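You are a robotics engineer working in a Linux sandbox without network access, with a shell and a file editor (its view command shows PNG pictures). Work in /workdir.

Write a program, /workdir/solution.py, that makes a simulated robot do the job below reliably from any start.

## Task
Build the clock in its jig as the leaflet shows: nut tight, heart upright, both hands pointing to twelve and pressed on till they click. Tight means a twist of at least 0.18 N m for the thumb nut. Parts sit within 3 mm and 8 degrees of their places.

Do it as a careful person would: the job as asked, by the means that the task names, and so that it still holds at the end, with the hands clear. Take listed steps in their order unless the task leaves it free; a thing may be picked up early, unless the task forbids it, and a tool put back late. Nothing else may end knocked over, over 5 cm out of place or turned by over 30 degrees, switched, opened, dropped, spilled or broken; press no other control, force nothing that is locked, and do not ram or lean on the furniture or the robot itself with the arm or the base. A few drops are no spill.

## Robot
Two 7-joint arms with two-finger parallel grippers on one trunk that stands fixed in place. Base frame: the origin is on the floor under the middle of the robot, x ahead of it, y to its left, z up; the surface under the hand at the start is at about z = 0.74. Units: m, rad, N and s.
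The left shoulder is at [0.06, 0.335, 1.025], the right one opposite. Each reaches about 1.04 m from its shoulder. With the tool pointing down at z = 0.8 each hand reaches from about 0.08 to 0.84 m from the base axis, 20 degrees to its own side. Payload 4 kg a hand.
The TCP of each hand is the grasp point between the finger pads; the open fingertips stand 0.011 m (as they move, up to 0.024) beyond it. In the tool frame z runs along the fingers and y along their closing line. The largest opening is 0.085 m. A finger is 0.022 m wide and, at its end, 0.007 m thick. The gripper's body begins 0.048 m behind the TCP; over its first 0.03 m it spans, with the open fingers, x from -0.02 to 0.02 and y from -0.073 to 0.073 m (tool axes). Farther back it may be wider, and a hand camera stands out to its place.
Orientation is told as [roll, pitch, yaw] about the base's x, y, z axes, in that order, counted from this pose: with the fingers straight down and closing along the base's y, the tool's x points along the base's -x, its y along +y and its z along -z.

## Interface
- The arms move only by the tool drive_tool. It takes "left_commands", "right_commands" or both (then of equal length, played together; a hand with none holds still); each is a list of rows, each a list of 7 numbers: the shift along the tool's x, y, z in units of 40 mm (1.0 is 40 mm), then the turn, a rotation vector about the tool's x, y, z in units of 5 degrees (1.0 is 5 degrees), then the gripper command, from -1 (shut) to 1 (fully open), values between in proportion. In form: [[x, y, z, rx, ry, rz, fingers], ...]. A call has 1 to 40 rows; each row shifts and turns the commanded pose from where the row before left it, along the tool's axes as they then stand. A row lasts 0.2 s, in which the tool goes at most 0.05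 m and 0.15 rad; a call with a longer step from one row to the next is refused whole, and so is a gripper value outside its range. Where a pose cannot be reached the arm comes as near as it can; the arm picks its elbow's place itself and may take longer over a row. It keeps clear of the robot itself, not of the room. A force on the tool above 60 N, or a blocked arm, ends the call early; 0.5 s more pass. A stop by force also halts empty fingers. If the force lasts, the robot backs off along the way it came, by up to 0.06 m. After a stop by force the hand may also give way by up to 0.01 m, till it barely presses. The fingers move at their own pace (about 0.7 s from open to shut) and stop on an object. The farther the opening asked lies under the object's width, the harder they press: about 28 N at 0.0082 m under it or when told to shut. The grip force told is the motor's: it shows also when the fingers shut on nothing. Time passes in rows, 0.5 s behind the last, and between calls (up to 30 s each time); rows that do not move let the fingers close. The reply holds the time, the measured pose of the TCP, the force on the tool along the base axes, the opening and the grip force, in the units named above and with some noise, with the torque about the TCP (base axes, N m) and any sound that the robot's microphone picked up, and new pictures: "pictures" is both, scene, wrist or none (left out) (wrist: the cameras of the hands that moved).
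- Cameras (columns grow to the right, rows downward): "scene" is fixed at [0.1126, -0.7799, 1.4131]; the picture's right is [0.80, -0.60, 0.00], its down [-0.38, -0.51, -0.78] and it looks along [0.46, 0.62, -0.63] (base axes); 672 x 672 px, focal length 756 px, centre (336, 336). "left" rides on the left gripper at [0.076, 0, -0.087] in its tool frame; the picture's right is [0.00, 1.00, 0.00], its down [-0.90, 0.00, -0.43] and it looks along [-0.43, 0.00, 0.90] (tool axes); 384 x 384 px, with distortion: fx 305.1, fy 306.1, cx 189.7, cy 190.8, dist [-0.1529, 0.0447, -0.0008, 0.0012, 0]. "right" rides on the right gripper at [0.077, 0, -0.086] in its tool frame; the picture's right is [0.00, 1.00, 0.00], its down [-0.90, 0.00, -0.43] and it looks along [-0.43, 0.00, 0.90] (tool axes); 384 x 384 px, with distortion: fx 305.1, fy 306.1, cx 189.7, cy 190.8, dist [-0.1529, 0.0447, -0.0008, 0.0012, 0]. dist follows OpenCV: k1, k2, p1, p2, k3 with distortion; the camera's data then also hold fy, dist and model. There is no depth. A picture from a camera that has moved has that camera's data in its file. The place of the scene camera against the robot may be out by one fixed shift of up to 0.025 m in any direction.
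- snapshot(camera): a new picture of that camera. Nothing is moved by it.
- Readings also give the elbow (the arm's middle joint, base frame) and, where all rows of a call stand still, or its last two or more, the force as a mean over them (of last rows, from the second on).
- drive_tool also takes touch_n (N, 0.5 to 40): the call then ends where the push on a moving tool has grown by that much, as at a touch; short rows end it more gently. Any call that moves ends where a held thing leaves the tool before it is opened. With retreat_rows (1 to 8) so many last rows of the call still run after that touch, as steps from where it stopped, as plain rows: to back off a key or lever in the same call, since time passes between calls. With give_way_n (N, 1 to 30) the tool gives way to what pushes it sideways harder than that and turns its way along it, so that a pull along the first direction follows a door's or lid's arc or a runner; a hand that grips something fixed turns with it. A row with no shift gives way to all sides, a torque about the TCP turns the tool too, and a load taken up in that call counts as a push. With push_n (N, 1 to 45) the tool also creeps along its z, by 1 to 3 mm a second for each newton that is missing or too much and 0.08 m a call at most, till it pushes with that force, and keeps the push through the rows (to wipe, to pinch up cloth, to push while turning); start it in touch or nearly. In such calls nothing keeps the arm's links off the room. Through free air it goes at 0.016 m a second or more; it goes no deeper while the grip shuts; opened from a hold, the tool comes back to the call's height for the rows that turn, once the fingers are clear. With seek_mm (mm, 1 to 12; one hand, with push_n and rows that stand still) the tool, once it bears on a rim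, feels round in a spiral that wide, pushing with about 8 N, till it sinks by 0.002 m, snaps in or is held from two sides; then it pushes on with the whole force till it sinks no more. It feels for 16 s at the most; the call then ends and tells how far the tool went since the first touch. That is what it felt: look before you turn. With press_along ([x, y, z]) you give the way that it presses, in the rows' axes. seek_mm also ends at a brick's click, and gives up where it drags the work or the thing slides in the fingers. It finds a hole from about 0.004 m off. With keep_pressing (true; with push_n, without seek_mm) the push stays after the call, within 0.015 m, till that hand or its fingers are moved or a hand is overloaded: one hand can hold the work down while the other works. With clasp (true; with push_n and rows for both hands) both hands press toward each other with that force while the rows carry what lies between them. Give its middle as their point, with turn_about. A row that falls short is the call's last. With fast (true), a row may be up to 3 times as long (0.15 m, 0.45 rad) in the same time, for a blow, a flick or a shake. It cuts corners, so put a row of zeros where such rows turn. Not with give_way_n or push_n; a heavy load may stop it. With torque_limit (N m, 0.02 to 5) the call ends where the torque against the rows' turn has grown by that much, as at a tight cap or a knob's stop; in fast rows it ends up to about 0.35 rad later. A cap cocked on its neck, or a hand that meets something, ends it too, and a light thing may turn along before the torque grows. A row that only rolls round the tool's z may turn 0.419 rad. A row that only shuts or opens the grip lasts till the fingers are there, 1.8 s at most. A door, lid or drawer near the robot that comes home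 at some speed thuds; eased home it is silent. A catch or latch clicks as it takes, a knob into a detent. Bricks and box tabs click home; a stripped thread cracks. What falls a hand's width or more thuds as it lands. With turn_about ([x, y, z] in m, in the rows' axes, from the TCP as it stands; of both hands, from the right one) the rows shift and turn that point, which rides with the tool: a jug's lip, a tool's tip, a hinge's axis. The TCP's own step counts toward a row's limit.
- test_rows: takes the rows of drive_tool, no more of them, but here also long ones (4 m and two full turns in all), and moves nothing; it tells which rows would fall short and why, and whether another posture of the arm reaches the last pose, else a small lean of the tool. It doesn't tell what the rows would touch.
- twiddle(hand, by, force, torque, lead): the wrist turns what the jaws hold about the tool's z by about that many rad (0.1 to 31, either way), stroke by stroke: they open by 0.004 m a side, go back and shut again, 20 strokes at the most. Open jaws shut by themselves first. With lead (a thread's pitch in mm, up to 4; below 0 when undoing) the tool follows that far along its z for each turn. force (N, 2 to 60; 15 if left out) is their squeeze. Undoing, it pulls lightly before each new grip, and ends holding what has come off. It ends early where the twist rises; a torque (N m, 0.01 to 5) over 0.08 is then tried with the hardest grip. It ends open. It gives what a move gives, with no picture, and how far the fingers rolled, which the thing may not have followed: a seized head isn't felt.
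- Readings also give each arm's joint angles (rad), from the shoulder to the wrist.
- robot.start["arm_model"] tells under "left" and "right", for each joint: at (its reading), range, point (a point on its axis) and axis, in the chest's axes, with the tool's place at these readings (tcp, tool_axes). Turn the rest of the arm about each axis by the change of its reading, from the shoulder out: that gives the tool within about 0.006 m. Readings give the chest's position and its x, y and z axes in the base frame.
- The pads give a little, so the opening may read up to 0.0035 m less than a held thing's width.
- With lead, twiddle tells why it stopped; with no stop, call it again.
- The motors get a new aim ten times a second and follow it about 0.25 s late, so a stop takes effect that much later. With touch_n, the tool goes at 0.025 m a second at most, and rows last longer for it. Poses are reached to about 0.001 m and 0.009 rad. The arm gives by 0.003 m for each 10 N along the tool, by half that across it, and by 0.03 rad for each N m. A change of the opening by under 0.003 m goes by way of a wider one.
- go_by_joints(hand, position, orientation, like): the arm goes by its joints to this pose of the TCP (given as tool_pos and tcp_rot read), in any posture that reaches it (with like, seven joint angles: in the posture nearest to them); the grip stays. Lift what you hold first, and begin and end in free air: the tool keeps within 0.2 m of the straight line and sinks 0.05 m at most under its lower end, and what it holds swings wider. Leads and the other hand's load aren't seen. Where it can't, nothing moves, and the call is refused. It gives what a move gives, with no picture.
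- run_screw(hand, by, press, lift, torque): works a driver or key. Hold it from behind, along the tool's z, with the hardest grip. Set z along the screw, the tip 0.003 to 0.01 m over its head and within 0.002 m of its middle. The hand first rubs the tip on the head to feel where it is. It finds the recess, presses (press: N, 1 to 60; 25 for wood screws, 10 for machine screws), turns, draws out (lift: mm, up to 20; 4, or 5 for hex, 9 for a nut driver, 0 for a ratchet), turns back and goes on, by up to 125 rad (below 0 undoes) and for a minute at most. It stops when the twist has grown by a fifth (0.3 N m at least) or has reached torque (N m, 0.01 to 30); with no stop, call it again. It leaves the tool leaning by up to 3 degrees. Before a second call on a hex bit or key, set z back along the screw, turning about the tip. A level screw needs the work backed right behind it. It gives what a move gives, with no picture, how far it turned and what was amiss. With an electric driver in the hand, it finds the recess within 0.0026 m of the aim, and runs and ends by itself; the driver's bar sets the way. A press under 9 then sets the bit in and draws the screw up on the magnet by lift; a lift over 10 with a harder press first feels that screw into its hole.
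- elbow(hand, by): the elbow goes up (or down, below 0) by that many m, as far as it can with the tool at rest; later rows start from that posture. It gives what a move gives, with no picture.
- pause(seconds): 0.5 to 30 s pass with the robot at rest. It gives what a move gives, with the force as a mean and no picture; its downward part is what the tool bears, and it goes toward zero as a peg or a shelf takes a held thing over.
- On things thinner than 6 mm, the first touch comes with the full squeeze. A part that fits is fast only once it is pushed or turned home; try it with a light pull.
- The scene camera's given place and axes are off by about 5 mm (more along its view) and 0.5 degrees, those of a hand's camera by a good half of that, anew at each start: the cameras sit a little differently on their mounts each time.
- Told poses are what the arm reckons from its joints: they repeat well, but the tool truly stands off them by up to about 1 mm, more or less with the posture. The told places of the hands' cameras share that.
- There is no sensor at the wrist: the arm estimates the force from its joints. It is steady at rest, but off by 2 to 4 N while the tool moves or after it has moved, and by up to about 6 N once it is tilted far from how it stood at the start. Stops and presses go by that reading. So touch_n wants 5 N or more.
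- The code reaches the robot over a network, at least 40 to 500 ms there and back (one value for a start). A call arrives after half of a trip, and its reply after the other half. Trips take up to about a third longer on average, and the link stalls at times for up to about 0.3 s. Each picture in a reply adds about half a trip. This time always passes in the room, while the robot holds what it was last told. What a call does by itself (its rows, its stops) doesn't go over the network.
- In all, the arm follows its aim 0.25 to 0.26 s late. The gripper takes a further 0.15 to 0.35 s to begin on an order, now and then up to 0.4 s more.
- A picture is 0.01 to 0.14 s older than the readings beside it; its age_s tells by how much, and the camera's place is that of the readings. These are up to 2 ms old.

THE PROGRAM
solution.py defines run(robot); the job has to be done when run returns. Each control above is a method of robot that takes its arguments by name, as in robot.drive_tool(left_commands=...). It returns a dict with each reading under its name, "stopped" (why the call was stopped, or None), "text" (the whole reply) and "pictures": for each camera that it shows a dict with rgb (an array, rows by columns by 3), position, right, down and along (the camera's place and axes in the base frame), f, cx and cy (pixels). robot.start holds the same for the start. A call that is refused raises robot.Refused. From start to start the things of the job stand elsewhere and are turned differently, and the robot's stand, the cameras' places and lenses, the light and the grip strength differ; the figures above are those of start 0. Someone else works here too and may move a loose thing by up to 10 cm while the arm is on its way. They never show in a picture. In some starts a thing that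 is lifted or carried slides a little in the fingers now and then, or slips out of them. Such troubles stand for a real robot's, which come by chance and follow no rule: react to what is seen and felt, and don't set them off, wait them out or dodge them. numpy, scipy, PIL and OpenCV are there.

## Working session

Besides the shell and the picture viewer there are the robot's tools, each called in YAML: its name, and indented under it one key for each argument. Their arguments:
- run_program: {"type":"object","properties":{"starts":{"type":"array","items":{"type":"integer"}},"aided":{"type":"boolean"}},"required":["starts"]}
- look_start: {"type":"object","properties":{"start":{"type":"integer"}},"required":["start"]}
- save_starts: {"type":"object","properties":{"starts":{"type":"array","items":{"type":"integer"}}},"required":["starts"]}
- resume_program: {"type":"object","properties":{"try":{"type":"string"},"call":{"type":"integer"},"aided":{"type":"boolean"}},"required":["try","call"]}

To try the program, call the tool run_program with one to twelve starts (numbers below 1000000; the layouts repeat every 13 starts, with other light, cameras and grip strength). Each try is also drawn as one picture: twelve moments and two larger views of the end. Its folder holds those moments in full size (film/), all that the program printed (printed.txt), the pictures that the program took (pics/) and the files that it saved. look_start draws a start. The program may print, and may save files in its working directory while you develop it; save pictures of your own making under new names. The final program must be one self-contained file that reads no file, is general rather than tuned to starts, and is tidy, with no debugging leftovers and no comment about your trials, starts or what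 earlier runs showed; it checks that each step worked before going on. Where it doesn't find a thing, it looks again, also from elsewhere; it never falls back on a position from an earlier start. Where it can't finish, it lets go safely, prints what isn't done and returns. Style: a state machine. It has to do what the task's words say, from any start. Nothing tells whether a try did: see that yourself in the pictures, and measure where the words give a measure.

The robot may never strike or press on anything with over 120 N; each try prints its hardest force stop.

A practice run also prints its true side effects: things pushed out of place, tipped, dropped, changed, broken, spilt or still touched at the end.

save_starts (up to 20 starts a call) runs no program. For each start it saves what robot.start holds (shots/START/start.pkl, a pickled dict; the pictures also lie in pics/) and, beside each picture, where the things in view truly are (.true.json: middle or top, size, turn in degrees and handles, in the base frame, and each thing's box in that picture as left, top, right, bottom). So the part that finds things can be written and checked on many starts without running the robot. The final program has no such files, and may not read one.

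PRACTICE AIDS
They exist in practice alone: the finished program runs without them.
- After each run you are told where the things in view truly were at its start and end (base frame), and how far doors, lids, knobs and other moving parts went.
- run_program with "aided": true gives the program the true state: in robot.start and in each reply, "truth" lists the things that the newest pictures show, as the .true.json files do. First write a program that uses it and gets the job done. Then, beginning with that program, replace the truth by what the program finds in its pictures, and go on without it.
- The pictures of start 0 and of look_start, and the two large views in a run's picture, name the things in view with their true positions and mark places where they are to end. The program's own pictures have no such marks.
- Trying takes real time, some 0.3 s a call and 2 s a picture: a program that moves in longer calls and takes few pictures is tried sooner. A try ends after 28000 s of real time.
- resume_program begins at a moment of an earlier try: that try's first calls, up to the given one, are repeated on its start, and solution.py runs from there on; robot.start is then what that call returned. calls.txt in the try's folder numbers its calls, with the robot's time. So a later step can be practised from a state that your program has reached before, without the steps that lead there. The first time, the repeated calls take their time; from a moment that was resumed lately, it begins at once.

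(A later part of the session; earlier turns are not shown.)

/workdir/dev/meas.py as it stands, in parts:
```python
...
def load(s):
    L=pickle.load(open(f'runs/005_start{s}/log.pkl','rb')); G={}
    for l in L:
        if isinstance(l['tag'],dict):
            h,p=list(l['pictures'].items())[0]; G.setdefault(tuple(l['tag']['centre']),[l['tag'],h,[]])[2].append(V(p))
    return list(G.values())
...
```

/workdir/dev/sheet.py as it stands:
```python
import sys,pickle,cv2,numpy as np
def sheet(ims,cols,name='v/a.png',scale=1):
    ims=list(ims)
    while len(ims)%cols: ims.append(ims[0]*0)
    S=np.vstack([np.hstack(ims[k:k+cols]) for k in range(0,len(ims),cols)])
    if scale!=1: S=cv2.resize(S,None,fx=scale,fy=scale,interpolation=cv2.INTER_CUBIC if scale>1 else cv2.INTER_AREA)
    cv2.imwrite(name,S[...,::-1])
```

```bash
cd /workdir; cat src/40_bench.py src/50_arm.py; cat dev/lib.py
```

```text
# ---------------------------------------------------------------- the table

class Bench:
    """A map of the paints on the table in 1 mm cells, and the bodies known to stand on it."""

    CORNER, CELLS = np.array([0.15, -0.9]), np.array([1000, 1600])
    PLANE = 12 * MM         # height at which pictures are laid on the map
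    LOOSE = 25 * MM         # no small loose part is taller
    FLAT = 13 * MM          # no loose wooden plate is taller

    def __init__(self, top):
        self.top = top
        self.jig = self.leaflet = None
        self.built = {}     # part -> pose in the jig
        self.tall = {}      # part -> pose of the loose movement and dial
        self.wipe()

    def wipe(self):
        self.labels = np.full(self.CELLS, -1, np.int8)
        self.slant = np.full(self.CELLS, np.inf, np.float32)
        self.distances = None

    def cell(self, points):
        cells = np.clip(np.round((np.asarray(points)[..., :2] - self.CORNER) / MM).astype(int), 0, self.CELLS - 1)
        return cells[..., 0], cells[..., 1]

    def place(self, cells):
        return self.CORNER + np.asarray(cells) * MM

    def bodies(self):
        return [(JIG, self.jig)] + [(part.shape, pose) for part, pose in self.built.items()]

    def add(self, view, without=()):
        """Lay a view on the map where it looks down about as steeply as the one before."""
        labels = view.labels.astype(np.int8)

        def cover(shape, pose, label, paints=None):
            labels[(cv2.dilate(np.uint8(view.silhouette(shape, pose, paints)), np.ones((7, 7))) > 0) & view.free] = label

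        if self.leaflet is not None:
            cover(LEAFLET, self.leaflet, -1)
            for shape, pose in self.bodies():
                cover(shape, pose, LABEL["wood"], set(shape.paints) - {"wood"})
        for shape, pose in without:
            cover(shape, pose, LABEL["table"])
        height = view.eye[2] - self.top - self.PLANE
        (i0, i1), (j0, j1) = self.cell(view.eye + np.array([[-0.8], [0.8]]) * height)
        grid = self.place(np.stack(np.mgrid[i0:i1 + 1, j0:j1 + 1], -1))
        pixels = np.float32(view.project(np.dstack([grid, np.full(grid.shape[:2], self.top + self.PLANE)])))
        seen = cv2.remap(np.float32(labels), pixels[..., 0], pixels[..., 1], cv2.INTER_NEAREST, borderValue=-1)
        slant = np.linalg.norm(grid - view.eye[:2], axis=2) / height
        window = np.s_[i0:i1 + 1, j0:j1 + 1]
        newer = (seen >= 0) & (slant < np.minimum(self.slant[window] + self.grace(), 0.8))
        self.labels[window][newer], self.slant[window][newer] = seen[newer], slant[newer]
        self.distances = None

    def grace(self):
        return 0.0 if self.leaflet is None else 0.35

    def painted(self, *paints):
        return np.uint8(np.isin(self.labels, [LABEL[paint] for paint in paints]))

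    def find_plate(self, shape, period):
        """Where the map best shows a large wooden body standing free: (score, pose)."""
        step, reach = 4, 30
        wood, table, white, yellow = (cv2.resize(np.float32(self.painted(*paints)), None, fx=1 / step, fy=1 / step,
                                                 interpolation=cv2.INTER_AREA)
                                      for paints in (("wood",), ("table",), ("white",), WARM))
        best = (-1.0, None)
        for yaw in np.arange(-period / 2, period / 2 + 1e-6, 4 * DEG):
            drawing = np.zeros((2 * reach + 1,) * 2, np.uint8)
            for paint, corners in zip(shape.paints, shape.corners):
                outline = (corners @ spin(Z * yaw).T)[:, 1::-1] / (step * MM) + reach
                shade = {"wood": 1, "white": 2, "yellow": 3}.get(paint, 1)
                cv2.fillConvexPoly(drawing, cv2.convexHull(np.int32(outline * 16)), shade, cv2.LINE_8, 4)
            around = (cv2.dilate(drawing, np.ones((7, 7))) > 0) & (drawing == 0)
            terms = [(wood, drawing == 1, 2.0), (white, drawing == 2, 0.5), (yellow, drawing == 3, 0.5), (table, around, 1.0)]
            terms = [term for term in terms if term[1].any()]
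            score = sum(cv2.filter2D(mask, -1, np.float32(region) * weight / region.sum()) for mask, region, weight in terms)
            _, peak, _, (j, i) = cv2.minMaxLoc(score / sum(term[2] for term in terms))
            if peak > best[0]:
                best = peak, upright(*self.place((np.array([i, j]) + 0.5) * step), self.top, yaw)
        return best

    def spots(self, part):
        """Places where the map shows the part's paint, those most like it first."""
        family = WARM if part.paint in WARM else (part.paint,)
        mask = cv2.morphologyEx(self.painted(*family), cv2.MORPH_OPEN, np.ones((5, 5)))
        count, blobs, stats, middles = cv2.connectedComponentsWithStats(mask)
        size = np.ptp(part.shape.points[:, :2], axis=0).max() / MM
        found = []
        for number in range(1, count):
            j, i, width, height, area = stats[number]
            window = np.s_[max(i - 8, 0):i + height + 8, max(j - 8, 0):j + width + 8]
            blob, labels = blobs[window] == number, self.labels[window]
            beside = labels[(cv2.dilate(np.uint8(blob), np.ones((13, 13))) > 0) & ~blob & (labels >= 0)]
            if not 60 < area < 9000 or not len(beside) or np.mean(beside == LABEL["table"]) < 0.2 > np.mean(beside == LABEL["wood"]):
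                continue
            length = 2 * cv2.minEnclosingCircle(np.float32(np.argwhere(blob)))[1]
            doubt = abs(math.log(length / (size + 5))) + 0.3 * (1 - np.mean(labels[blob] == LABEL[part.paint]))
            found.append((doubt + 0.3 * np.mean(beside != LABEL["table"]), self.place(middles[number][::-1])))
        return sorted(found, key=lambda spot: spot[0])

    def floors(self, spot):
        """Heights of the surfaces on which something near a spot may lie."""
        i, j = self.cell(spot)
        wood = np.mean(self.labels[max(i - 25, 0):i + 26, max(j - 25, 0):j + 26] == LABEL["wood"]) > 0.25
        over_jig = norm(spot - self.jig[:2, 3]) < 0.11
        return [self.top + h * MM for h in ([0] if not wood else [0, 10, 36.3] if over_jig else [0, 11.5])]

    def room(self):
        """Distance of each cell from the loose parts, and from flat wooden things."""
        if self.distances is None:
            loose = np.uint8((self.labels > LABEL["white"]) & (self.labels != LABEL["wood"]))
            self.distances = [cv2.distanceTransform(1 - cv2.morphologyEx(mask, cv2.MORPH_OPEN, np.ones((4, 4))),
                                                    cv2.DIST_L2, 5) * MM for mask in (loose, self.painted("wood"))]
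        return self.distances

    def clearance(self, points):
        """How near the points come to the table and to anything on it."""
        height, cells = points[:, 2] - self.top, self.cell(points)
        gap = min(height.min(), *(np.maximum(distance[cells], height - top).min()
                                  for distance, top in zip(self.room(), (self.LOOSE, self.FLAT))))
        solids = self.bodies() + [(part.shape, pose) for part, pose in self.tall.items()]
        for shape, pose in solids + [(BEHIND_LEAFLET, self.leaflet)]:
            local = apply(inverse(pose), points)
            near = ((local > shape.points.min(0) - 0.01) & (local < shape.points.max(0) + 0.01)).all(1)
            if near.any():
                gap = min(gap, shape.gaps(local[near]).min())
        return gap

    def headroom(self, points):
        """How far the points are above everything, taken broadly, and from the leaflet."""
        if self.jig is None:
            return points[:, 2].min() - self.top - 0.2
        skyline = np.full(len(points), self.top + self.LOOSE)
        for shape, pose in self.bodies() + [(part.shape, pose) for part, pose in self.tall.items()]:
            near = np.linalg.norm(points[:, :2] - pose[:2, 3], axis=1) < shape.radius + 0.025
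            skyline[near] = np.maximum(skyline[near], pose[2, 3] + shape.points[:, 2].max())
        return min((points[:, 2] - skyline).min(), BEHIND_LEAFLET.gaps(apply(inverse(self.leaflet), points)).min())


# ---------------------------------------------------------------- the arms
# A stance is [x, y, z, yaw, tilt] of the tool. Its closing line is always level, a tilt above zero
# raises the camera's side, and the yaw is unwrapped so that it follows the last joint.

DOWN = np.diag([-1.0, 1.0, -1.0])
CAMERA = np.array([0.0765, 0, -0.0865])
CAMERA_TILT = 25.5 * DEG        # with this tilt the camera looks straight down
WIDE = 0.085
SHUT = 0.0


class Trouble(Exception):
    """Something did not go as planned."""


def tool_pose(stance):
    x, y, z, yaw, tilt = stance
    c, s, ct, st = math.cos(yaw), math.sin(yaw), math.cos(tilt), math.sin(tilt)
    return np.array([[-c * ct, -s, -c * st, x], [-s * ct, c, -s * st, y], [st, 0, -ct, z], [0, 0, 0, 1]])


def raised(stance, height):
    return stance + np.array([0, 0, height, 0, 0])


def hull_points(x0, x1, y0, y1, z0, z1, spacing):
    """Points on the surface of a box; sizes in mm."""
    axes = [np.linspace(a, b, math.ceil(abs(b - a) / spacing) + 1) for a, b in ((x0, x1), (y0, y1), (z0, z1))]
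    grid = np.stack(np.meshgrid(*axes), -1).reshape(-1, 3)
    return grid[((grid == [x0, y0, z0]) | (grid == [x1, y1, z1])).any(1)] * MM


@cache
def hand_points(opening):
    """Points that wrap the fingers, the gripper's body, the wrist and the camera, in the tool frame."""
    half, tip = opening / 2 / MM, finger_tip(opening) / MM
    finger = np.vstack([hull_points(-11, 11, half, half + 7.5, tip - 12, tip, 6),
                        hull_points(-11, 11, half, half + 14, tip - 36, tip - 14, 11),
                        hull_points(-15, 15, half, half + 30, tip - 56, tip - 37, 15)])
    camera = hull_points(-24, 24, -24, 24, -30, 3, 16) @ spin(-Y * CAMERA_TILT).T + CAMERA
    wrist = [np.c_[ring(48, corners=12), np.full(12, z)] * MM for z in range(-300, -75, 30)]
    return np.vstack([finger, finger * [1, -1, 1], camera, *wrist, hull_points(-20, 20, -73, 73, -78, -48, 20),
                      hull_points(45, 90, -48, 48, -195, -150, 45), hull_points(-75, -45, -25, 25, -150, -100, 25)])


class Arm:
    def __init__(self, robot, side, bench):
        self.robot, self.side, self.bench = robot, side, bench
        self.sign = 1 if side == "left" else -1
        model = robot.start["arm_model"][side]
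        shoulder, elbow, wrist = (np.array(model["point"][joint]) for joint in (1, 3, 5))
        self.shoulder = np.array(robot.start["chest position"]) + shoulder @ np.array(robot.start["chest axes"])
        self.upper, self.fore, self.hand = norm(elbow - shoulder), norm(wrist - elbow), norm(model["tcp"] - wrist)
        self.mount = np.zeros(6)
        self.asked = WIDE
        self.load = np.zeros((0, 3))    # points of what is carried, in the tool frame
        self.read(robot.start)
        self.aim, self.doubt = self.tool.copy(), 1.0
        self.stance = self.stance_of(self.tool)
        self.home = np.array([0.36, self.sign * 0.52, 1.02, self.sign * 200 * DEG, 0])

    def read(self, reply):
        self.reply = reply
        self.tool = frame(reply[self.side + "_tool_pos"],
                          Rotation.from_euler("xyz", reply[self.side + "_tcp_rot"]).as_matrix() @ DOWN)
        self.opening = reply[self.side + "_opening"]

    def stance_of(self, tool):
        """The stance of a tool pose, with the yaw in the last joint's range."""
        yaw, tilt = azimuth(tool[:3, 1]) - 90 * DEG, math.atan2(tool[2, 0], -tool[2, 2])
        middle = azimuth(tool[:3, 3] - self.hand * tool[:3, 2] - self.shoulder) + self.sign * 180 * DEG
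        return np.r_[tool[:3, 3], middle + wrap(yaw - middle), tilt]

    def strain(self, stance):
        """How awkward a stance is for the arm: 0 is easy, and from 1 on it is out of reach."""
        tool = tool_pose(stance)
        span = tool[:3, 3] - self.hand * tool[:3, 2] - self.shoulder
        length, bearing = norm(span), azimuth(span)
        spare = self.upper + self.fore - length
        if spare < 0.006 or norm(span[:2]) < 0.24 or tool[0, 3] < 0.22:
            return math.inf
        slope = math.asin(span[2] / length) - math.acos((self.fore ** 2 + length ** 2 - self.upper ** 2) / (2 * self.fore * length))
        forearm = math.cos(slope) * heading(bearing) + math.sin(slope) * Z
        bend = math.acos(np.clip(forearm @ tool[:3, 2], -1, 1))
        twist = stance[3] - bearing - self.sign * 180 * DEG
        swerve = math.asin(np.clip(tool[:3, 2] @ heading(bearing + 90 * DEG) / max(math.sin(bend), 0.5), -1, 1))
        return max(0.0, (0.04 - spare) / 0.034, (0.36 - length) / 0.07, (bend - 90 * DEG) / (22 * DEG),
                   (abs(twist) + 0.7 * abs(swerve) - 110 * DEG) / (55 * DEG))

    def points(self, stance, opening=None):
        opening = round(max(self.asked, self.opening) if opening is None else opening, 3)
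        return apply(tool_pose(stance), np.vstack([hand_points(opening), self.load]))

    def free(self, stance, margin=0.008):
        return self.strain(stance) < 1 and self.bench.headroom(self.points(stance)) >= margin

    def drive(self, stances, opening=None, still=0, picture=False, **options):
        """Send the tool through stances, a row each, and then stand still for some rows."""
        if opening is not None:
            self.asked = opening
        grip = float(np.clip(2 * self.asked / WIDE - 1, -1, 1))
        rows, before = [], self.aim.copy()
        for stance in stances:
            step = inverse(self.aim) @ tool_pose(stance)
            rows.append([*map(float, step[:3, 3] / 0.04), *map(float, spin_vector(step[:3, :3]) / (5 * DEG)), grip])
            self.aim, self.stance = tool_pose(stance), np.array(stance)
        rows += [[0.0] * 6 + [grip]] * still
        while rows:
            batch, rows = rows[:40], rows[40:]
            self.read(self.robot.drive_tool(**{self.side + "_commands": batch}, **options,
                                            pictures="wrist" if picture and not rows else "none"))
            if self.reply["stopped"]:
                break
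        miss = self.tool[:3, 3] - self.aim[:3, 3]
        if self.reply["stopped"] or "push_n" in options or norm(miss) > 3 * MM:
            self.resync()
            return False
        if norm(before[:3, 3] - self.aim[:3, 3]) > 2 * MM:
            # Each move lands a little off its aim, so the aim itself is averaged from the landings.
            self.doubt /= 1 + self.doubt
            self.aim[:3, 3] += self.doubt * miss
        return True

    def resync(self):
        """Take the tool's place as the aim, after a call that ended elsewhere than asked."""
        stance = self.stance_of(self.tool)
        stance[3] = self.stance[3] + wrap(stance[3] - self.stance[3])
        turned = norm(spin_vector(self.aim[:3, :3].T @ self.tool[:3, :3])) > 0.015
        self.aim = frame(self.tool[:3, 3], (self.tool if turned else self.aim)[:3, :3])
        self.stance, self.doubt = (stance if turned else np.r_[stance[:3], self.stance[3:]]), 1.0

    def line(self, goal, step=0.03, turn=0.1):
        """Stances on the straight way to a goal, easing in and out."""
        return eased([self.stance, goal], step, turn)

    def route(self, goal):
        """Stances on a way to a goal that stays in reach and above everything."""
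        share = np.linspace(0, 1, 25)[:, None]
        direct = self.stance + (goal - self.stance) * share
        arch = np.minimum(1, 6 * np.minimum(share, 1 - share))
        inward = unit(self.shoulder[:2] + [0.38, 0] - direct[:, :2])
        margin = min(0.008, *(self.bench.headroom(self.points(end)) - 2 * MM for end in (self.stance, goal)))
        for lift, pull in sorted(itertools.product((0, 0.025, 0.05, 0.09, 0.14), (0, 0.03, 0.07, 0.12, 0.2, -0.06)),
                                 key=lambda detour: detour[0] + abs(detour[1])):
            way = direct + arch * np.c_[inward * pull, np.tile([lift, 0, 0], (len(share), 1))]
            if all(self.free(stance, margin) for stance in way[1:-1]):
                return way
        return None

    def travel(self, goal, opening=None, picture=False):
        way = self.route(goal)
        if way is None:
            hub = np.r_[self.shoulder[:2] + [0.42, -self.sign * 0.1], 0.96, (self.stance[3] + goal[3]) / 2, 0]
            way = self.route(hub)
            if way is None or not self.drive(eased(way)) or (way := self.route(goal)) is None:
                raise Trouble(f"the {self.side} arm finds no way")
        pace = (0.03, 0.11) if len(self.load) else (0.042, 0.135)
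        if not self.drive(eased(way, *pace), opening, still=int(picture), picture=picture):
            raise Trouble(f"the {self.side} arm stopped on its way: {self.reply['stopped']}")
        return self.view() if picture else None

    def view(self):
        return View(self.reply["pictures"][self.side], self.tool, self.opening, self.mount)

    def viewpoint(self, target, distance, twist=0.0, tilt=CAMERA_TILT):
        """The free stance nearest to the wanted twist and tilt from which the camera looks at a target."""
        ahead = azimuth(target - self.shoulder) + self.sign * 180 * DEG
        changes = itertools.product(range(-120, 121, 15), range(-45, 46, 5), (0, 0.03, 0.07))
        for turn, tip, back in sorted(changes, key=lambda c: abs(c[0]) / 6 + abs(c[1]) + 300 * c[2]):
            stance = np.array([0, 0, 0, ahead + twist + turn * DEG, tilt + tip * DEG])
            sight = CAMERA + spin(-Y * (CAMERA_TILT - 3 * DEG)) @ Z * (distance + back)
            stance[:3] = target - tool_pose(stance)[:3, :3] @ sight
            if self.strain(stance) < 0.85 and self.free(stance, 0.015):
                return stance, abs(turn) / 6 + abs(tip) + 300 * back
        return None, math.inf

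    def look(self, target, distance, twist=0.0, tilt=CAMERA_TILT):
        stance, _ = self.viewpoint(target, distance, twist, tilt)
        if stance is None:
            raise Trouble(f"the {self.side} arm cannot look at {np.round(target, 2)}")
        return self.travel(stance, None if len(self.load) else WIDE, picture=True)


def eased(way, step=0.03, turn=0.1):
    """Stances along a way, no more than a step and a turn apart, starting and ending slowly."""
    way = np.array(way)
    legs = np.diff(way, axis=0)
    rows = np.r_[0, np.cumsum(np.maximum(np.linalg.norm(legs[:, :3], axis=1) / step,
                                         np.linalg.norm(legs[:, 3:], axis=1) / turn) + 1e-9)]
    count = math.ceil(rows[-1]) + 2
    pace = np.minimum(np.minimum(np.arange(count) + 0.7, count - 0.3 - np.arange(count)) / 2, 1)
    marks = np.cumsum(pace) / pace.sum() * rows[-1]
    return np.array([np.interp(marks, rows, column) for column in way.T]).T

import sys,glob,pickle; sys.path.insert(0,'dev')
for f in sorted(glob.glob('src/[0-8]*.py')): exec(compile(open(f).read(),f,'exec'))
from sheet import sheet
DOWN_=np.diag([-1.,1,-1])
def mkview(l,mount=None,h=None):
    h=h or [k for k in l['pictures'] if k!='scene'][0]
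    tool=frame(l[h+'_tool_pos'],Rotation.from_euler('xyz',l[h+'_tcp_rot']).as_matrix()@DOWN_)
    v=View(l['pictures'][h],tool,l[h+'_opening'],np.zeros(6) if mount is None else mount); v.hand=h; v.tag=l.get('tag'); return v
PAL=np.array([(235,215,215),(255,255,255),(0,0,0),(210,180,130),(110,60,20),(255,0,0),(255,130,0),(150,130,0),(255,255,0),(0,180,0),(0,220,220),(0,60,255),(140,0,220),(255,60,200),(90,90,120)],np.uint8)
def labelled(v): return PAL[v.labels]
```

View /workdir/start0/pics/000_scene.png

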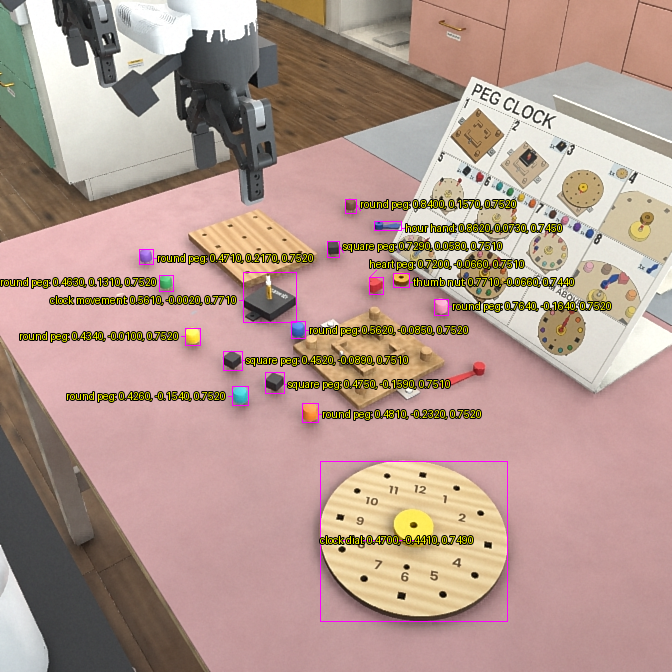

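```bash
cd /workdir; cat dev/base0.py dev/e3.py dev/sheet.py; cat dev/t2.py; ls shots/0 shots/0/pics; cat shots/0/pics/*scene.true.json | head -c 3000; nproc; python3 -V
```

```text
import math, pickle, time
import numpy as np, cv2
from scipy.spatial.transform import Rotation as Rot
R0=np.diag([-1.,1.,-1.])
def rv(v): return Rot.from_rotvec(v).as_matrix()
def lg(R): return Rot.from_matrix(R).as_rotvec()
def Rz(a): return rv([0,0,a])
def ori(yaw,tilt=0.):
    # tilt>0: the camera side rises
    return Rz(yaw)@rv([0,tilt,0])@R0
class B:
    def __init__(s,robot):
        s.r=robot; s.last=dict(robot.start); s.g={'left':1.,'right':1.}; s.log=[]
    def up(s,o,tag=None):
        s.last.update(o); s.o=o
        if o.get('stopped'): print('STOPPED',o['stopped'])
        if o.get('pictures'):
            s.log.append(dict(tag=tag,**{k:v for k,v in o.items()}))
        return o
    def pose(s,h):
        return np.array(s.last[h+'_tool_pos']),Rot.from_euler('xyz',s.last[h+'_tcp_rot']).as_matrix()@R0
    def rows(s,h,p1,R1,g,step=0.04,turn=0.14,rv_=None):
        p,R=s.pose(h)
        p1=np.array(p1,float)
        w=lg(R1@R.T) if rv_ is None else rv_
        n=max(1,math.ceil(np.linalg.norm(p1-p)/step),math.ceil(np.linalg.norm(w)/turn))
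        out=[]
        for i in range(n):
            Ri=rv(w*i/n)@R
            out.append([*(Ri.T@(p1-p)/n/0.04),*(Ri.T@w/n/math.radians(5)),g])
        return [[float(x) for x in r] for r in out]
    def go(s,h,p1,R1=None,g=None,pic='none',tag=None,step=0.04,hold=0,**kw):
        if g is not None: s.g[h]=g
        if R1 is None: R1=s.pose(h)[1]
        rows=s.rows(h,p1,R1,s.g[h],step)+[[0,0,0,0,0,0,s.g[h]]]*hold
        o=s.up(s.r.drive_tool(**{h+'_commands':rows},pictures=pic,**kw),tag)
        p,R=s.pose(h)
        print(tag,h,'t',o['time_s'],'n',len(rows),'err',np.round((p-p1)*1e3,1),np.round(lg(R@R1.T),4),'q',o[h+'_joint angles'],'F',o[h+'_wrist_force'],'open',o[h+'_opening'])
        return o
    def save(s,name='log.pkl'):
        pickle.dump(s.log,open(name,'wb'))
def run(robot):
    b=B(robot); d=math.radians
    b.up(robot.start,'start')
    T={}
    for t in robot.start['truth']['things'] if isinstance(robot.start['truth'],dict) else robot.start['truth']:
        T[tuple(t['centre'])]=t
    S={'left':np.array([.06,.335,1.025]),'right':np.array([.06,-.335,1.025])}
    sg={'left':1,'right':-1}; Y={'left':0.,'right':0.}; TI={'left':0.,'right':0.}
    def goto(h,p,yaw,tilt,pic='none',tag=None):
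        p0,Rc=b.pose(h); y0,t0=Y[h],TI[h]
        n=max(2,math.ceil(np.linalg.norm(p-p0)/0.04),math.ceil((abs(yaw-y0)+abs(tilt-t0))/0.13))
        rows=[]; pc=p0
        for i in range(1,n+1):
            pn=p0+(p-p0)*i/n; Rn=ori(y0+(yaw-y0)*i/n,t0+(tilt-t0)*i/n)
            rows.append([float(x) for x in [*(Rc.T@(pn-pc)/0.04),*(lg(Rc.T@Rn)/d(5)),1]]); pc,Rc=pn,Rn
        rows.append([0,0,0,0,0,0,1])
        while len(rows)>40:
            b.up(robot.drive_tool(**{h+'_commands':rows[:35]})); rows=rows[35:]
        o=b.up(robot.drive_tool(**{h+'_commands':rows},pictures=pic),tag); Y[h],TI[h]=yaw,tilt
        e=np.linalg.norm(b.pose(h)[0]-p)
        if e>0.003: print('short',h,tag,e,o[h+'_joint angles'])
    def pose(h,c,rel,tilt,dist):
        c=np.array(c,float); az=math.atan2(*(c-S[h])[1::-1])
        yaw=az+sg[h]*math.pi+d(rel)
        R=ori(yaw,d(tilt))
        ax=np.array([-0.43,0,0.9])
        p=c-R@(np.array([0.077,0,-0.086])+ax*dist)
        return p,yaw,d(tilt),np.linalg.norm(p-R[:,2]*0.31-S[h])
    def look(h,c,rel,tilt,dist,tag):
        for k in range(8):
            p,yaw,ti,r=pose(h,c,rel*(1-k/7),tilt+3*k,dist)
            if r<0.72: break
        goto(h,p,yaw,ti,'wrist',tag)
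    def park(h): goto(h,np.array([0.35,sg[h]*0.5,1.05]),sg[h]*math.pi,0)
    park('left')
    for h,pts in [('right',[(0.45,-0.5),(0.72,-0.5),(0.70,-0.15),(0.45,-0.15)]),('left',[(0.45,0.45),(0.75,0.45),(0.72,0.15),(0.45,0.15)])]:
        for x,y in pts: look(h,[x,y,0.74],0,25.5,0.40,'survey')
        for c,t in sorted(T.items(),key=lambda k:k[0][1]*sg[h]):
            if (c[1]>0)!=(h=='left'): continue
            if t['name']=='clock dial':
                for rel,ti,di in [(0,25,.24),(90,10,.22),(-90,10,.22),(0,-5,.17)]: look(h,c,rel,ti,di,t)
            elif t['name']=='round peg' and not t['tilt']:
                look(h,c,0,25.5,0.2,t)
            else:
                look(h,c,0,25.5,0.19,t)
                look(h,c,0,55 if c[0]>0.6 else -5,0.2,t)
                if t['tilt']:
                    look(h,c,50,45,0.19,t);look(h,c,-50,45,0.19,t)
        p=b.pose(h)[0]; goto(h,np.array([min(p[0],0.55),p[1],1.0]),Y[h],0)
        park(h)
    b.save()
import sys,pickle,cv2,numpy as np
def sheet(ims,cols,name='v/a.png',scale=1):
    ims=list(ims)
    while len(ims)%cols: ims.append(ims[0]*0)
    S=np.vstack([np.hstack(ims[k:k+cols]) for k in range(0,len(ims),cols)])
    if scale!=1: S=cv2.resize(S,None,fx=scale,fy=scale,interpolation=cv2.INTER_CUBIC if scale>1 else cv2.INTER_AREA)
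    cv2.imwrite(name,S[...,::-1])
exec(open('dev/lib.py').read())
import time,json
order=['blue','red','yellow','pink','black','teal','orange','black','brown','black','green','purple']
TURN=2*math.pi
def mk(n):
    if n=='red': return Part(n,HEART,TURN,tipped([0,45,-45,90,-90,135,-135,180],[48,90,180]))
    if n=='black': return Part(n,SQUARE,TURN/4,tipped([0],[48,90,180]))
    if n=='thumb nut': return Part(n,NUT,TURN/12,tipped([15],[90]))
    if n=='hour hand': return Part(n,HOUR_HAND,TURN,tipped([90,-90],[90,180]),40)
    if n=='clock movement': return Part(n,MOVEMENT,TURN,tipped([],[]),20)
    return Part(n,round_peg(n),0,tipped([0],[48,90,180]))
def crop(v,shape,pose,zoom=2.5,half=32):
    loc,n,px,w=find_edges(v,shape,pose,2); uv=v.project(apply(pose,loc)); c=v.project(apply(pose,shape.points.mean(0))).round()
    M=np.array([[zoom,0,-(c[0]-half)*zoom],[0,zoom,-(c[1]-half)*zoom]],float)
    im=cv2.warpAffine(v.rgb,M,(int(2*half*zoom),)*2,flags=cv2.INTER_CUBIC).clip(0,255).astype(np.uint8)
    for u in uv: cv2.circle(im,tuple(((u-c+half)*zoom).round().astype(int)),0,(0,255,255),-1)
    return im
out=[]
for s in (8,10,11):
    L=pickle.load(open(f'runs/005_start{s}/log.pkl','rb')); G={}
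    th=[t for t in json.load(open(f'shots/{s}/pics/000_scene.true.json'))['things'] if 'peg' in t['name']]
    if s==11: th.insert(6,{'centre':[0.667,0.168,0.752]})
    col={tuple(t['centre']):n for t,n in zip(th,order)}
    for l in L:
        if isinstance(l['tag'],dict): G.setdefault(tuple(l['tag']['centre']),[]).append(l)
    g=[g for g in G.values() if g[0]['tag']['name']=='clock dial'][0]; t=g[0]['tag']; mount=np.zeros(6); t0=time.time()
    p,a=fit(DIAL,upright(*t['centre'][:2],.74,(t['yaw']+90)*DEG),[mkview(l) for l in g],(10,10,3,0,0,5),(14,10,8,5,3,2,1.5),mount=mount)
    print(s,'dial',np.round(p[:3,3]*1e3,1),a,np.round(mount*1e3,1),time.time()-t0)
    for c,g in G.items():
        t=g[0]['tag']
        if t['name']=='clock dial': continue
        part=mk(col.get(c,t['name'])); vs=[mkview(l,mount if 'right' in l['pictures'] else None) for l in g[:2]]; t0=time.time()
        sc,ag,pose=search_pose(part,vs,c[:2],[0.7397])
        print(f"  {part.name[:10]:10s} {vs[0].hand[0]}{len(vs)} iou {sc:.2f} agree {ag:.2f} lean {lean(pose)/DEG:4.0f}/{t['tilt']:3d} yaw {wrap(azimuth(pose[:3,0])-(t['yaw']+90)*DEG,part.period or 1e-3)/DEG:5.1f} low {apply(pose,part.shape.points)[:,2].min()*1e3:.1f} {time.time()-t0:.1f}s")
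        if t['tilt'] or sc<0.8: out+=[crop(v,part.shape,pose) for v in vs]
sheet(out,8)
shots/0:
pics
start.pkl

shots/0/pics:
000_left.json
000_left.png
000_left.true.json
000_right.json
000_right.png
000_right.true.json
000_scene.json
000_scene.png
000_scene.true.json
{"time_s": 0.0, "things": [{"name": "clock movement", "centre": [0.561, -0.002, 0.771], "size": [0.056, 0.072, 0.062], "yaw": 104.0, "tilt": 0, "foot_top_z": [0.74, 0.802], "box": [243, 272, 296, 322]}, {"name": "clock dial", "centre": [0.47, -0.441, 0.749], "size": [0.2, 0.2, 0.019], "yaw": -49.0, "tilt": 0, "foot_top_z": [0.74, 0.759], "box": [320, 461, 507, 621]}, {"name": "round peg", "centre": [0.562, -0.085, 0.752], "size": [0.02, 0.02, 0.024], "yaw": -36.0, "tilt": 0, "foot_top_z": [0.74, 0.763], "box": [291, 321, 305, 338]}, {"name": "heart peg", "centre": [0.72, -0.066, 0.751], "size": [0.024, 0.021, 0.022], "yaw": 53.0, "tilt": 0, "foot_top_z": [0.74, 0.762], "box": [369, 277, 383, 294]}, {"name": "round peg", "centre": [0.434, -0.01, 0.752], "size": [0.02, 0.02, 0.024], "yaw": 89.0, "tilt": 0, "foot_top_z": [0.74, 0.763], "box": [185, 328, 200, 345]}, {"name": "round peg", "centre": [0.764, -0.164, 0.752], "size": [0.02, 0.02, 0.024], "yaw": 92.0, "tilt": 0, "foot_top_z": [0.74, 0.763], "box": [434, 299, 448, 315]}, {"name": "square peg", "centre": [0.452, -0.089, 0.751], "size": [0.018, 0.018, 0.022], "yaw": 17.0, "tilt": 0, "foot_top_z": [0.74, 0.762], "box": [223, 351, 242, 370]}, {"name": "round peg", "centre": [0.426, -0.154, 0.752], "size": [0.02, 0.02, 0.024], "yaw": -28.0, "tilt": 0, "foot_top_z": [0.74, 0.763], "box": [232, 386, 248, 405]}, {"name": "round peg", "centre": [0.481, -0.232, 0.752], "size": [0.02, 0.02, 0.024], "yaw": 155.0, "tilt": 0, "foot_top_z": [0.74, 0.763], "box": [302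, 403, 318, 422]}, {"name": "square peg", "centre": [0.729, 0.058, 0.751], "size": [0.018, 0.018, 0.022], "yaw": 152.0, "tilt": 0, "foot_top_z": [0.74, 0.762], "box": [327, 241, 339, 257]}, {"name": "round peg", "centre": [0.84, 0.157, 0.752], "size": [0.02, 0.02, 0.024], "yaw": 34.0, "tilt": 0, "foot_top_z": [0.74, 0.763], "box": [345, 199, 356, 213]}, {"name": "square peg", "centre": [0.475, -0.159, 0.751], "size": [0.018, 0.018, 0.022], "yaw": 112.0, "tilt": 0, "foot_top_z": [0.74, 0.762], "box": [265, 372, 284, 393]}, {"name": "round peg", "centre": [0.463, 0.131, 0.752], "size": [0.02, 0.02, 0.024], "yaw": -82.0, "tilt": 0, "foot_top_z": [0.74, 0.763], "box": [159, 275, 173, 291]}, {"name": "round peg", "centre": [0.471, 0.217, 0.752], "size": [0.02, 0.02, 0.024], "yaw": 50.0, "tilt": 0, "foot_top_z": [0.74, 0.763], "box": [139, 249, 153, 264]}, {"name": "thumb nut", "centre": [0.771, -0.066, 0.744], "size": [0.025, 0.025, 0.009], "yaw": -46.0, "tilt": 0, "foot_top_z": [0.74, 0.749], "box": [393, 273, 409, 287]}, {"name": "hour hand", "centre": [0.862, 0.073, 0.745], "size": [0.016, 0.054, 0.01], "yaw": -119.0, "tilt": 0, "foot_top_z": [0.74, 0.75], "box": [374, 221, 401, 230]}]}2
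Python 3.13.15
```

```bash
cd /workdir; python3 - <<'E'
import pickle,json,numpy as np
for s in range(0,33,3):
    d=pickle.load(open(f'shots/{s}/start.pkl','rb'))
    t=json.load(open(f'shots/{s}/pics/000_scene.true.json'))['things']
    print(s,d['chest position'],d['left_tool_pos'],d['right_tool_pos'],d['right_tcp_rot'],sorted(set(x['foot_top_z'][0] for x in t)),set(x['name'] for x in t)-{'round peg','square peg','heart peg','clock dial','clock movement','thumb nut','hour hand'})
print(d['arm_model']['right']['range'],d.keys())
E
cat runs/004_start0/printed.txt | cut -c1-200 | head -60
```

```text
0 [0.0001, -0.0, 1.0248] [0.4285, 0.1678, 1.0816] [0.4219, -0.183, 1.078] [0.002, 0.0, 0.0] [0.74] set()
3 [0.0002, 0.0001, 1.0247] [0.517, 0.167, 1.0151] [0.5149, -0.3577, 1.016] [0.0, -0.002, 0.0] [0.74] set()
6 [-0.0001, -0.0002, 1.0248] [0.5173, 0.1664, 1.0068] [0.5467, -0.418, 1.0138] [0.0, 0.0, 0.002] [0.74] set()
9 [0.0, -0.0, 1.0249] [0.4225, 0.3424, 1.0859] [0.3755, -0.0219, 1.046] [0.0, 0.0, 0.002] [0.74] set()
12 [-0.0, 0.0, 1.0248] [0.495, 0.2244, 1.0166] [0.5129, -0.1791, 1.0464] [0.0, 0.0, 0.0] [0.74] set()
15 [0.0001, 0.0001, 1.0248] [0.4553, 0.2965, 1.0717] [0.5131, -0.1788, 1.0055] [0.0, 0.0, 0.0] [0.74] set()
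18 [0.0, -0.0, 1.0248] [0.4815, 0.2518, 1.0785] [0.4485, -0.1013, 1.0357] [0.0, 0.0, 0.0] [0.74] set()
21 [0.0001, 0.0001, 1.0249] [0.446, 0.1132, 1.0512] [0.5048, -0.3719, 1.0477] [0.0, -0.002, 0.002] [0.738, 0.74] set()
24 [-0.0001, 0.0, 1.0248] [0.4337, 0.1522, 1.0818] [0.4198, -0.188, 1.0737] [0.002, -0.002, 0.0] [0.733, 0.74] set()
27 [0.0001, -0.0001, 1.0247] [0.5076, 0.1929, 1.026] [0.5518, -0.2975, 0.9882] [0.0, 0.0, 0.002] [0.74] set()
30 [0.0, 0.0001, 1.0249] [0.5071, 0.1955, 1.0473] [0.4941, -0.2265, 0.991] [0.0, 0.0, 0.0] [0.74] set()
[[-3.05433, 3.05433], [-2.19911, 2.19911], [-3.05433, 3.05433], [0.03491, 2.53073], [-3.05433, 3.05433], [-2.04204, 2.04204], [-3.05433, 3.05433]] dict_keys(['stopped', 'text', 'time_s', 'left_tool_pos', 'left_tcp_rot', 'left_wrist_force', 'left_wrist_torque', 'left_opening', 'left_grip_force', 'left_joint angles', 'left_elbow', 'right_tool_pos', 'right_tcp_rot', 'right_wrist_force', 'right_wrist_torque', 'right_opening', 'right_grip_force', 'right_joint angles', 'right_elbow', 'chest position', 'chest axes', 'pictures', 'arm_model'])
a right t 3.4 n 13 err [-0.1 -0.1  0.1] [ 0.002  -0.0003  0.0003] q [-0.195, 0.436, -0.374, 1.66, 0.175, 1.079, 1.168] F [0.0, 1.5, 0.3] open 0.0851
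a right t 5.9 n 9 err [ 1.3 -0.6  0.9] [-0.0023  0.0016  0.0021] q [-0.061, 0.819, -0.016, 1.257, 0.016, 1.068, 0.22] F [0.5, 0.5, 0.6] open 0.0851
[0.2 0.  0. ] [-0.9 -0.1  0.5] [-0.  0. -1.] [ 640.6 -360.6  850.4] [0.002, -0.002, -2.964] 1.0
[-0.2  0.   0. ] [0.2 0.  0. ] [0. 0. 0.] [ 640.6 -360.6  850.4] [0.002, -0.002, -2.964] 1.0
[0.2 0.  0. ] [-0.2 -0.   0.1] [0. 0. 0.] [ 640.6 -360.6  850.3] [0.002, -0.002, -2.964] 0.9
[-0.2  0.   0. ] [ 0.2  0.1 -0.1] [0. 0. 0.] [ 640.6 -360.7  850.4] [0.002, -0.002, -2.964] 1.0
[0.2 0.  0. ] [-0.2 -0.1 -0. ] [0. 0. 0.] [ 640.6 -360.6  850.4] [0.002, -0.002, -2.964] 1.0
[-0.2  0.   0. ] [0.2 0.  0. ] [0. 0. 0.] [ 640.6 -360.6  850.4] [0.002, -0.002, -2.964] 0.9
[0.5 0.  0. ] [-0.5  0.   0. ] [0. 0. 0.] [ 640.6 -360.6  850.4] [0.002, -0.002, -2.964] 1.0
[-0.5  0.   0. ] [0.5 0.  0. ] [0. 0. 0.] [ 640.6 -360.6  850.4] [0.002, -0.002, -2.964] 1.0
[0.5 0.  0. ] [-0.5  0.   0. ] [0. 0. 0.] [ 640.6 -360.6  850.4] [0.002, -0.002, -2.964] 1.0
[-0.5  0.   0. ] [0.5 0.  0. ] [0. 0. 0.] [ 640.6 -360.6  850.4] [0.002, -0.002, -2.964] 0.9
[0.5 0.  0. ] [-0.5  0.   0. ] [0. 0. 0.] [ 640.6 -360.6  850.4] [0.002, -0.002, -2.964] 1.0
[-0.5  0.   0. ] [0.5 0.  0. ] [0. 0. 0.] [ 640.6 -360.6  850.4] [0.002, -0.002, -2.964] 1.0
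[1. 0. 0.] [-0.3 -0.3 -0. ] [0. 0. 0.] [ 641.2 -360.2  850.4] [0.002, -0.002, -2.964] 0.9
[-1.  0.  0.] [ 0.8  0.4 -0.2] [0. 0. 0.] [ 641.1 -360.6  850.6] [0.002, -0.002, -2.964] 1.0
[1. 0. 0.] [-1.  0.  0.] [0. 0. 0.] [ 641.1 -360.6  850.6] [0.002, -0.002, -2.964] 1.0
[-1.  0.  0.] [1.  0.1 0. ] [0. 0. 0.] [ 641.1 -360.7  850.6] [0.002, -0.002, -2.964] 0.9
[1. 0. 0.] [-1.  -0.1 -0. ] [0. 0. 0.] [ 641.1 -360.6  850.6] [0.002, -0.002, -2.964] 1.0
[-1.  0.  0.] [1. 0. 0.] [0. 0. 0.] [ 641.1 -360.6  850.6] [0.002, -0.002, -2.964] 1.0
[2. 0. 0.] [-0.8 -0.1 -0. ] [-0. -1. -0.] [ 642.3 -360.3  850.6] [0.002, -0.003, -2.964] 1.0
[-2.  0.  0.] [ 0.1  0.1 -0.9] [0. 1. 0.] [ 640.4 -360.7  851.5] [0.002, -0.002, -2.964] 0.9
[2. 0. 0.] [ 0.  -0.   0.3] [-0. -1. -0.] [ 642.4 -360.3  851.2] [0.002, -0.003, -2.964] 1.0
[-2.  0.  0.] [-0.2  0.   0.7] [0. 1. 0.] [ 640.2 -360.7  850.5] [0.002, -0.002, -2.964] 1.0
[2. 0. 0.] [ 0.4  0.2 -0.9] [-0. -1. -0.] [ 642.6 -360.5  851.4] [0.002, -0.003, -2.964] 0.9
[-2.  0.  0.] [-0.2 -0.1  0.9] [0. 1. 0.] [ 640.4 -360.8  850.5] [0.002, -0.002, -2.964] 1.0
[4. 0. 0.] [-0.4  0.  -0.8] [-0. -1. -0.] [ 644.  -360.2  851.3] [0.002, -0.003, -2.964] 1.0
[-4.  0.  0.] [ 0.4 -0.2  0.8] [0. 1. 0.] [ 640.4 -360.6  850.5] [0.002, -0.002, -2.964] 1.0
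[4. 0. 0.] [-0.4  0.4 -1. ] [0. 0. 0.] [ 644.  -360.4  851.5] [0.002, -0.002, -2.964] 0.9
[-4.  0.  0.] [ 0.7 -0.6  0.7] [0. 0. 0.] [ 640.6 -360.4  850.8] [0.002, -0.002, -2.964] 1.0
[4. 0. 0.] [-0.3  0.1 -0.6] [-0. -1. -0.] [ 644.3 -359.8  851.4] [0.002, -0.003, -2.964] 1.0
[-4.  0.  0.] [0.5 0.8 0.5] [0. 1. 0.] [ 641.  -361.2  850.9] [0.002, -0.002, -2.964] 0.9
[10.  0.  0.] [-0.8 -0.9  0.8] [-0. -1. -0.] [ 649.9 -358.7  850.1] [0.002, -0.003, -2.964] 1.0
[-10.   0.   0.] [ 0.4 -0.2 -0.7] [0. 1. 0.] [ 640.4 -360.2  850.8] [0.002, -0.002, -2.964] 1.0
[10.  0.  0.] [0.3 0.5 0.2] [-0. -1. -0.] [ 650.6 -358.9  850.6] [0.002, -0.003, -2.964] 1.0
[-10.   0.   0.] [-0.2  0.4  0. ] [0. 1. 0.] [ 640.6 -361.1  850.6] [0.002, -0.002, -2.964] 0.9
[10.  0.  0.] [-0.1 -0.4 -0.4] [-0. -1. -0.] [ 650.3 -359.   851. ] [0.002, -0.003, -2.964] 1.0
[-10.   0.   0.] [-0.1  0.   0.2] [0. 1. 0.] [ 640.4 -360.8  850.8] [0.002, -0.002, -2.964] 1.0
touch_n
[5. 0. 0.] [ 0.1 -0.  -0.7] [0. 0. 0.] [ 645.4 -359.9  851.5] [0.002, -0.002, -2.964] 0.9
[-5.  0.  0.] [ 0.6 -0.3  0.4] [0. 0. 0.] [ 641.  -360.4  851.1] [0.002, -0.002, -2.964] 1.0
[5. 0. 0.] [-0.6  0.3 -0.1] [0. 0. 0.] [ 645.4 -359.9  851.2] [0.002, -0.002, -2.964] 1.0
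[-5.  0.  0.] [ 0.7 -0.1  0.1] [0. 0. 0.] [ 641.2 -360.6  851.1] [0.002, -0.002, -2.964] 1.0
[5. 0. 0.] [-0.9 -0.1 -0.2] [0. 0. 0.] [ 645.2 -359.8  851.3] [0.002, -0.002, -2.964] 0.9
[-5.  0.  0.] [0.5 0.  0.2] [0. 0. 0.] [ 640.8 -360.6  851.1] [0.002, -0.002, -2.964] 1.0
grip right t 48.7 n 6 err [-0.2 -0.3 -0.6] [-0.0023  0.0016 -0.0049] q [-0.061, 0.92, -0.014, 1.323, 0.016, 0.899, 0.213] F [-0.2, 0.7, 1.5] open 0.0
STOPPED stopped in row 9 (right hand): the force on the tool changed by as much as was asked; the commanded pose now lies on the row's line, as far along as the tool got
touch right t 51.3 n 15 err [ 0.1 -0.2 18.8] [0. 0. 0.] q [-0.061, 0.937, -0.012, 1.325, 0.016, 0.88, 0.213] F [0.6, 1.0, 1.2] open 0.0
-1 0.0 [0.6403, -0.3602, 0.7637] [0.8, 1.1, 0.3]
None right t 53.7 n 1 err [-0.7  0.  -0.4] [0. 0. 0.] q [-0.061, 0.92, -0.014, 1.325, 0.016, 0.897, 0.213] F [1.1, 2.0, 0.3] open 0.0
grip right t 55.5 n 5 err [-0.2 -0.1  0.6] [-0.002  -0.0004  0.0041] q [-0.061, 0.918, -0.016, 1.323, 0.017, 0.901, 0.22] F [0.0, -1.5, -0.5] open 0.0207
STOPPED stopped in row 8 (right hand): the force on the tool changed by as much as was asked; the commanded pose now lies on the row's line, as far along as the tool got
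touch right t 58.0 n 16 err [ 0.3  0.  18.9] [0. 0. 0.] q [-0.061, 0.937, -0.016, 1.325, 0.017, 0.88, 0.22] F [-0.2, 0.8, 2.4] open 0.0207
-0.5 0.0207 [0.6404, -0.36, 0.7639] [-0.3, 1.0, 1.8]
None right t 60.4 n 1 err [-0.4 -0.1 -0.4] [0. 0. 0.] q [-0.061, 0.92, -0.016, 1.325, 0.017, 0.897, 0.22] F [-0.4, 0.7, -0.7] open 0.0207
grip right t 62.2 n 5 err [-0.3 -0.1  0.8] [-0.002  -0.0003 -0.0049] q [-0.061, 0.918, -0.014, 1.323, 0.016, 0.901, 0.213] F [-0.2, 1.7, -1.0] open 0.0428
STOPPED stopped in row 10 (right hand): the force on the tool changed by as much as was asked; the commanded pose now lies on the row's line, as far along as the tool got
touch right t 65.1 n 16 err [-0.1 -0.2 17.1] [0.002  0.0003 0.    ] q [-0.061, 0.941, -0.014, 1.328, 0.016, 0.874, 0.213] F [-0.3, -0.2, 0.8] open 0.0428
0 0.0428 [0.64, -0.3601, 0.7621] [-0.3, 0.4, -0.1]
None right t 67.5 n 1 err [-0.3  0.8 -0.9] [0. 0. 0.] q [-0.059, 0.922, -0.014, 1.323, 0.016, 0.897, 0.211] F [1.7, -1.3, 2.3] open 0.0428
```

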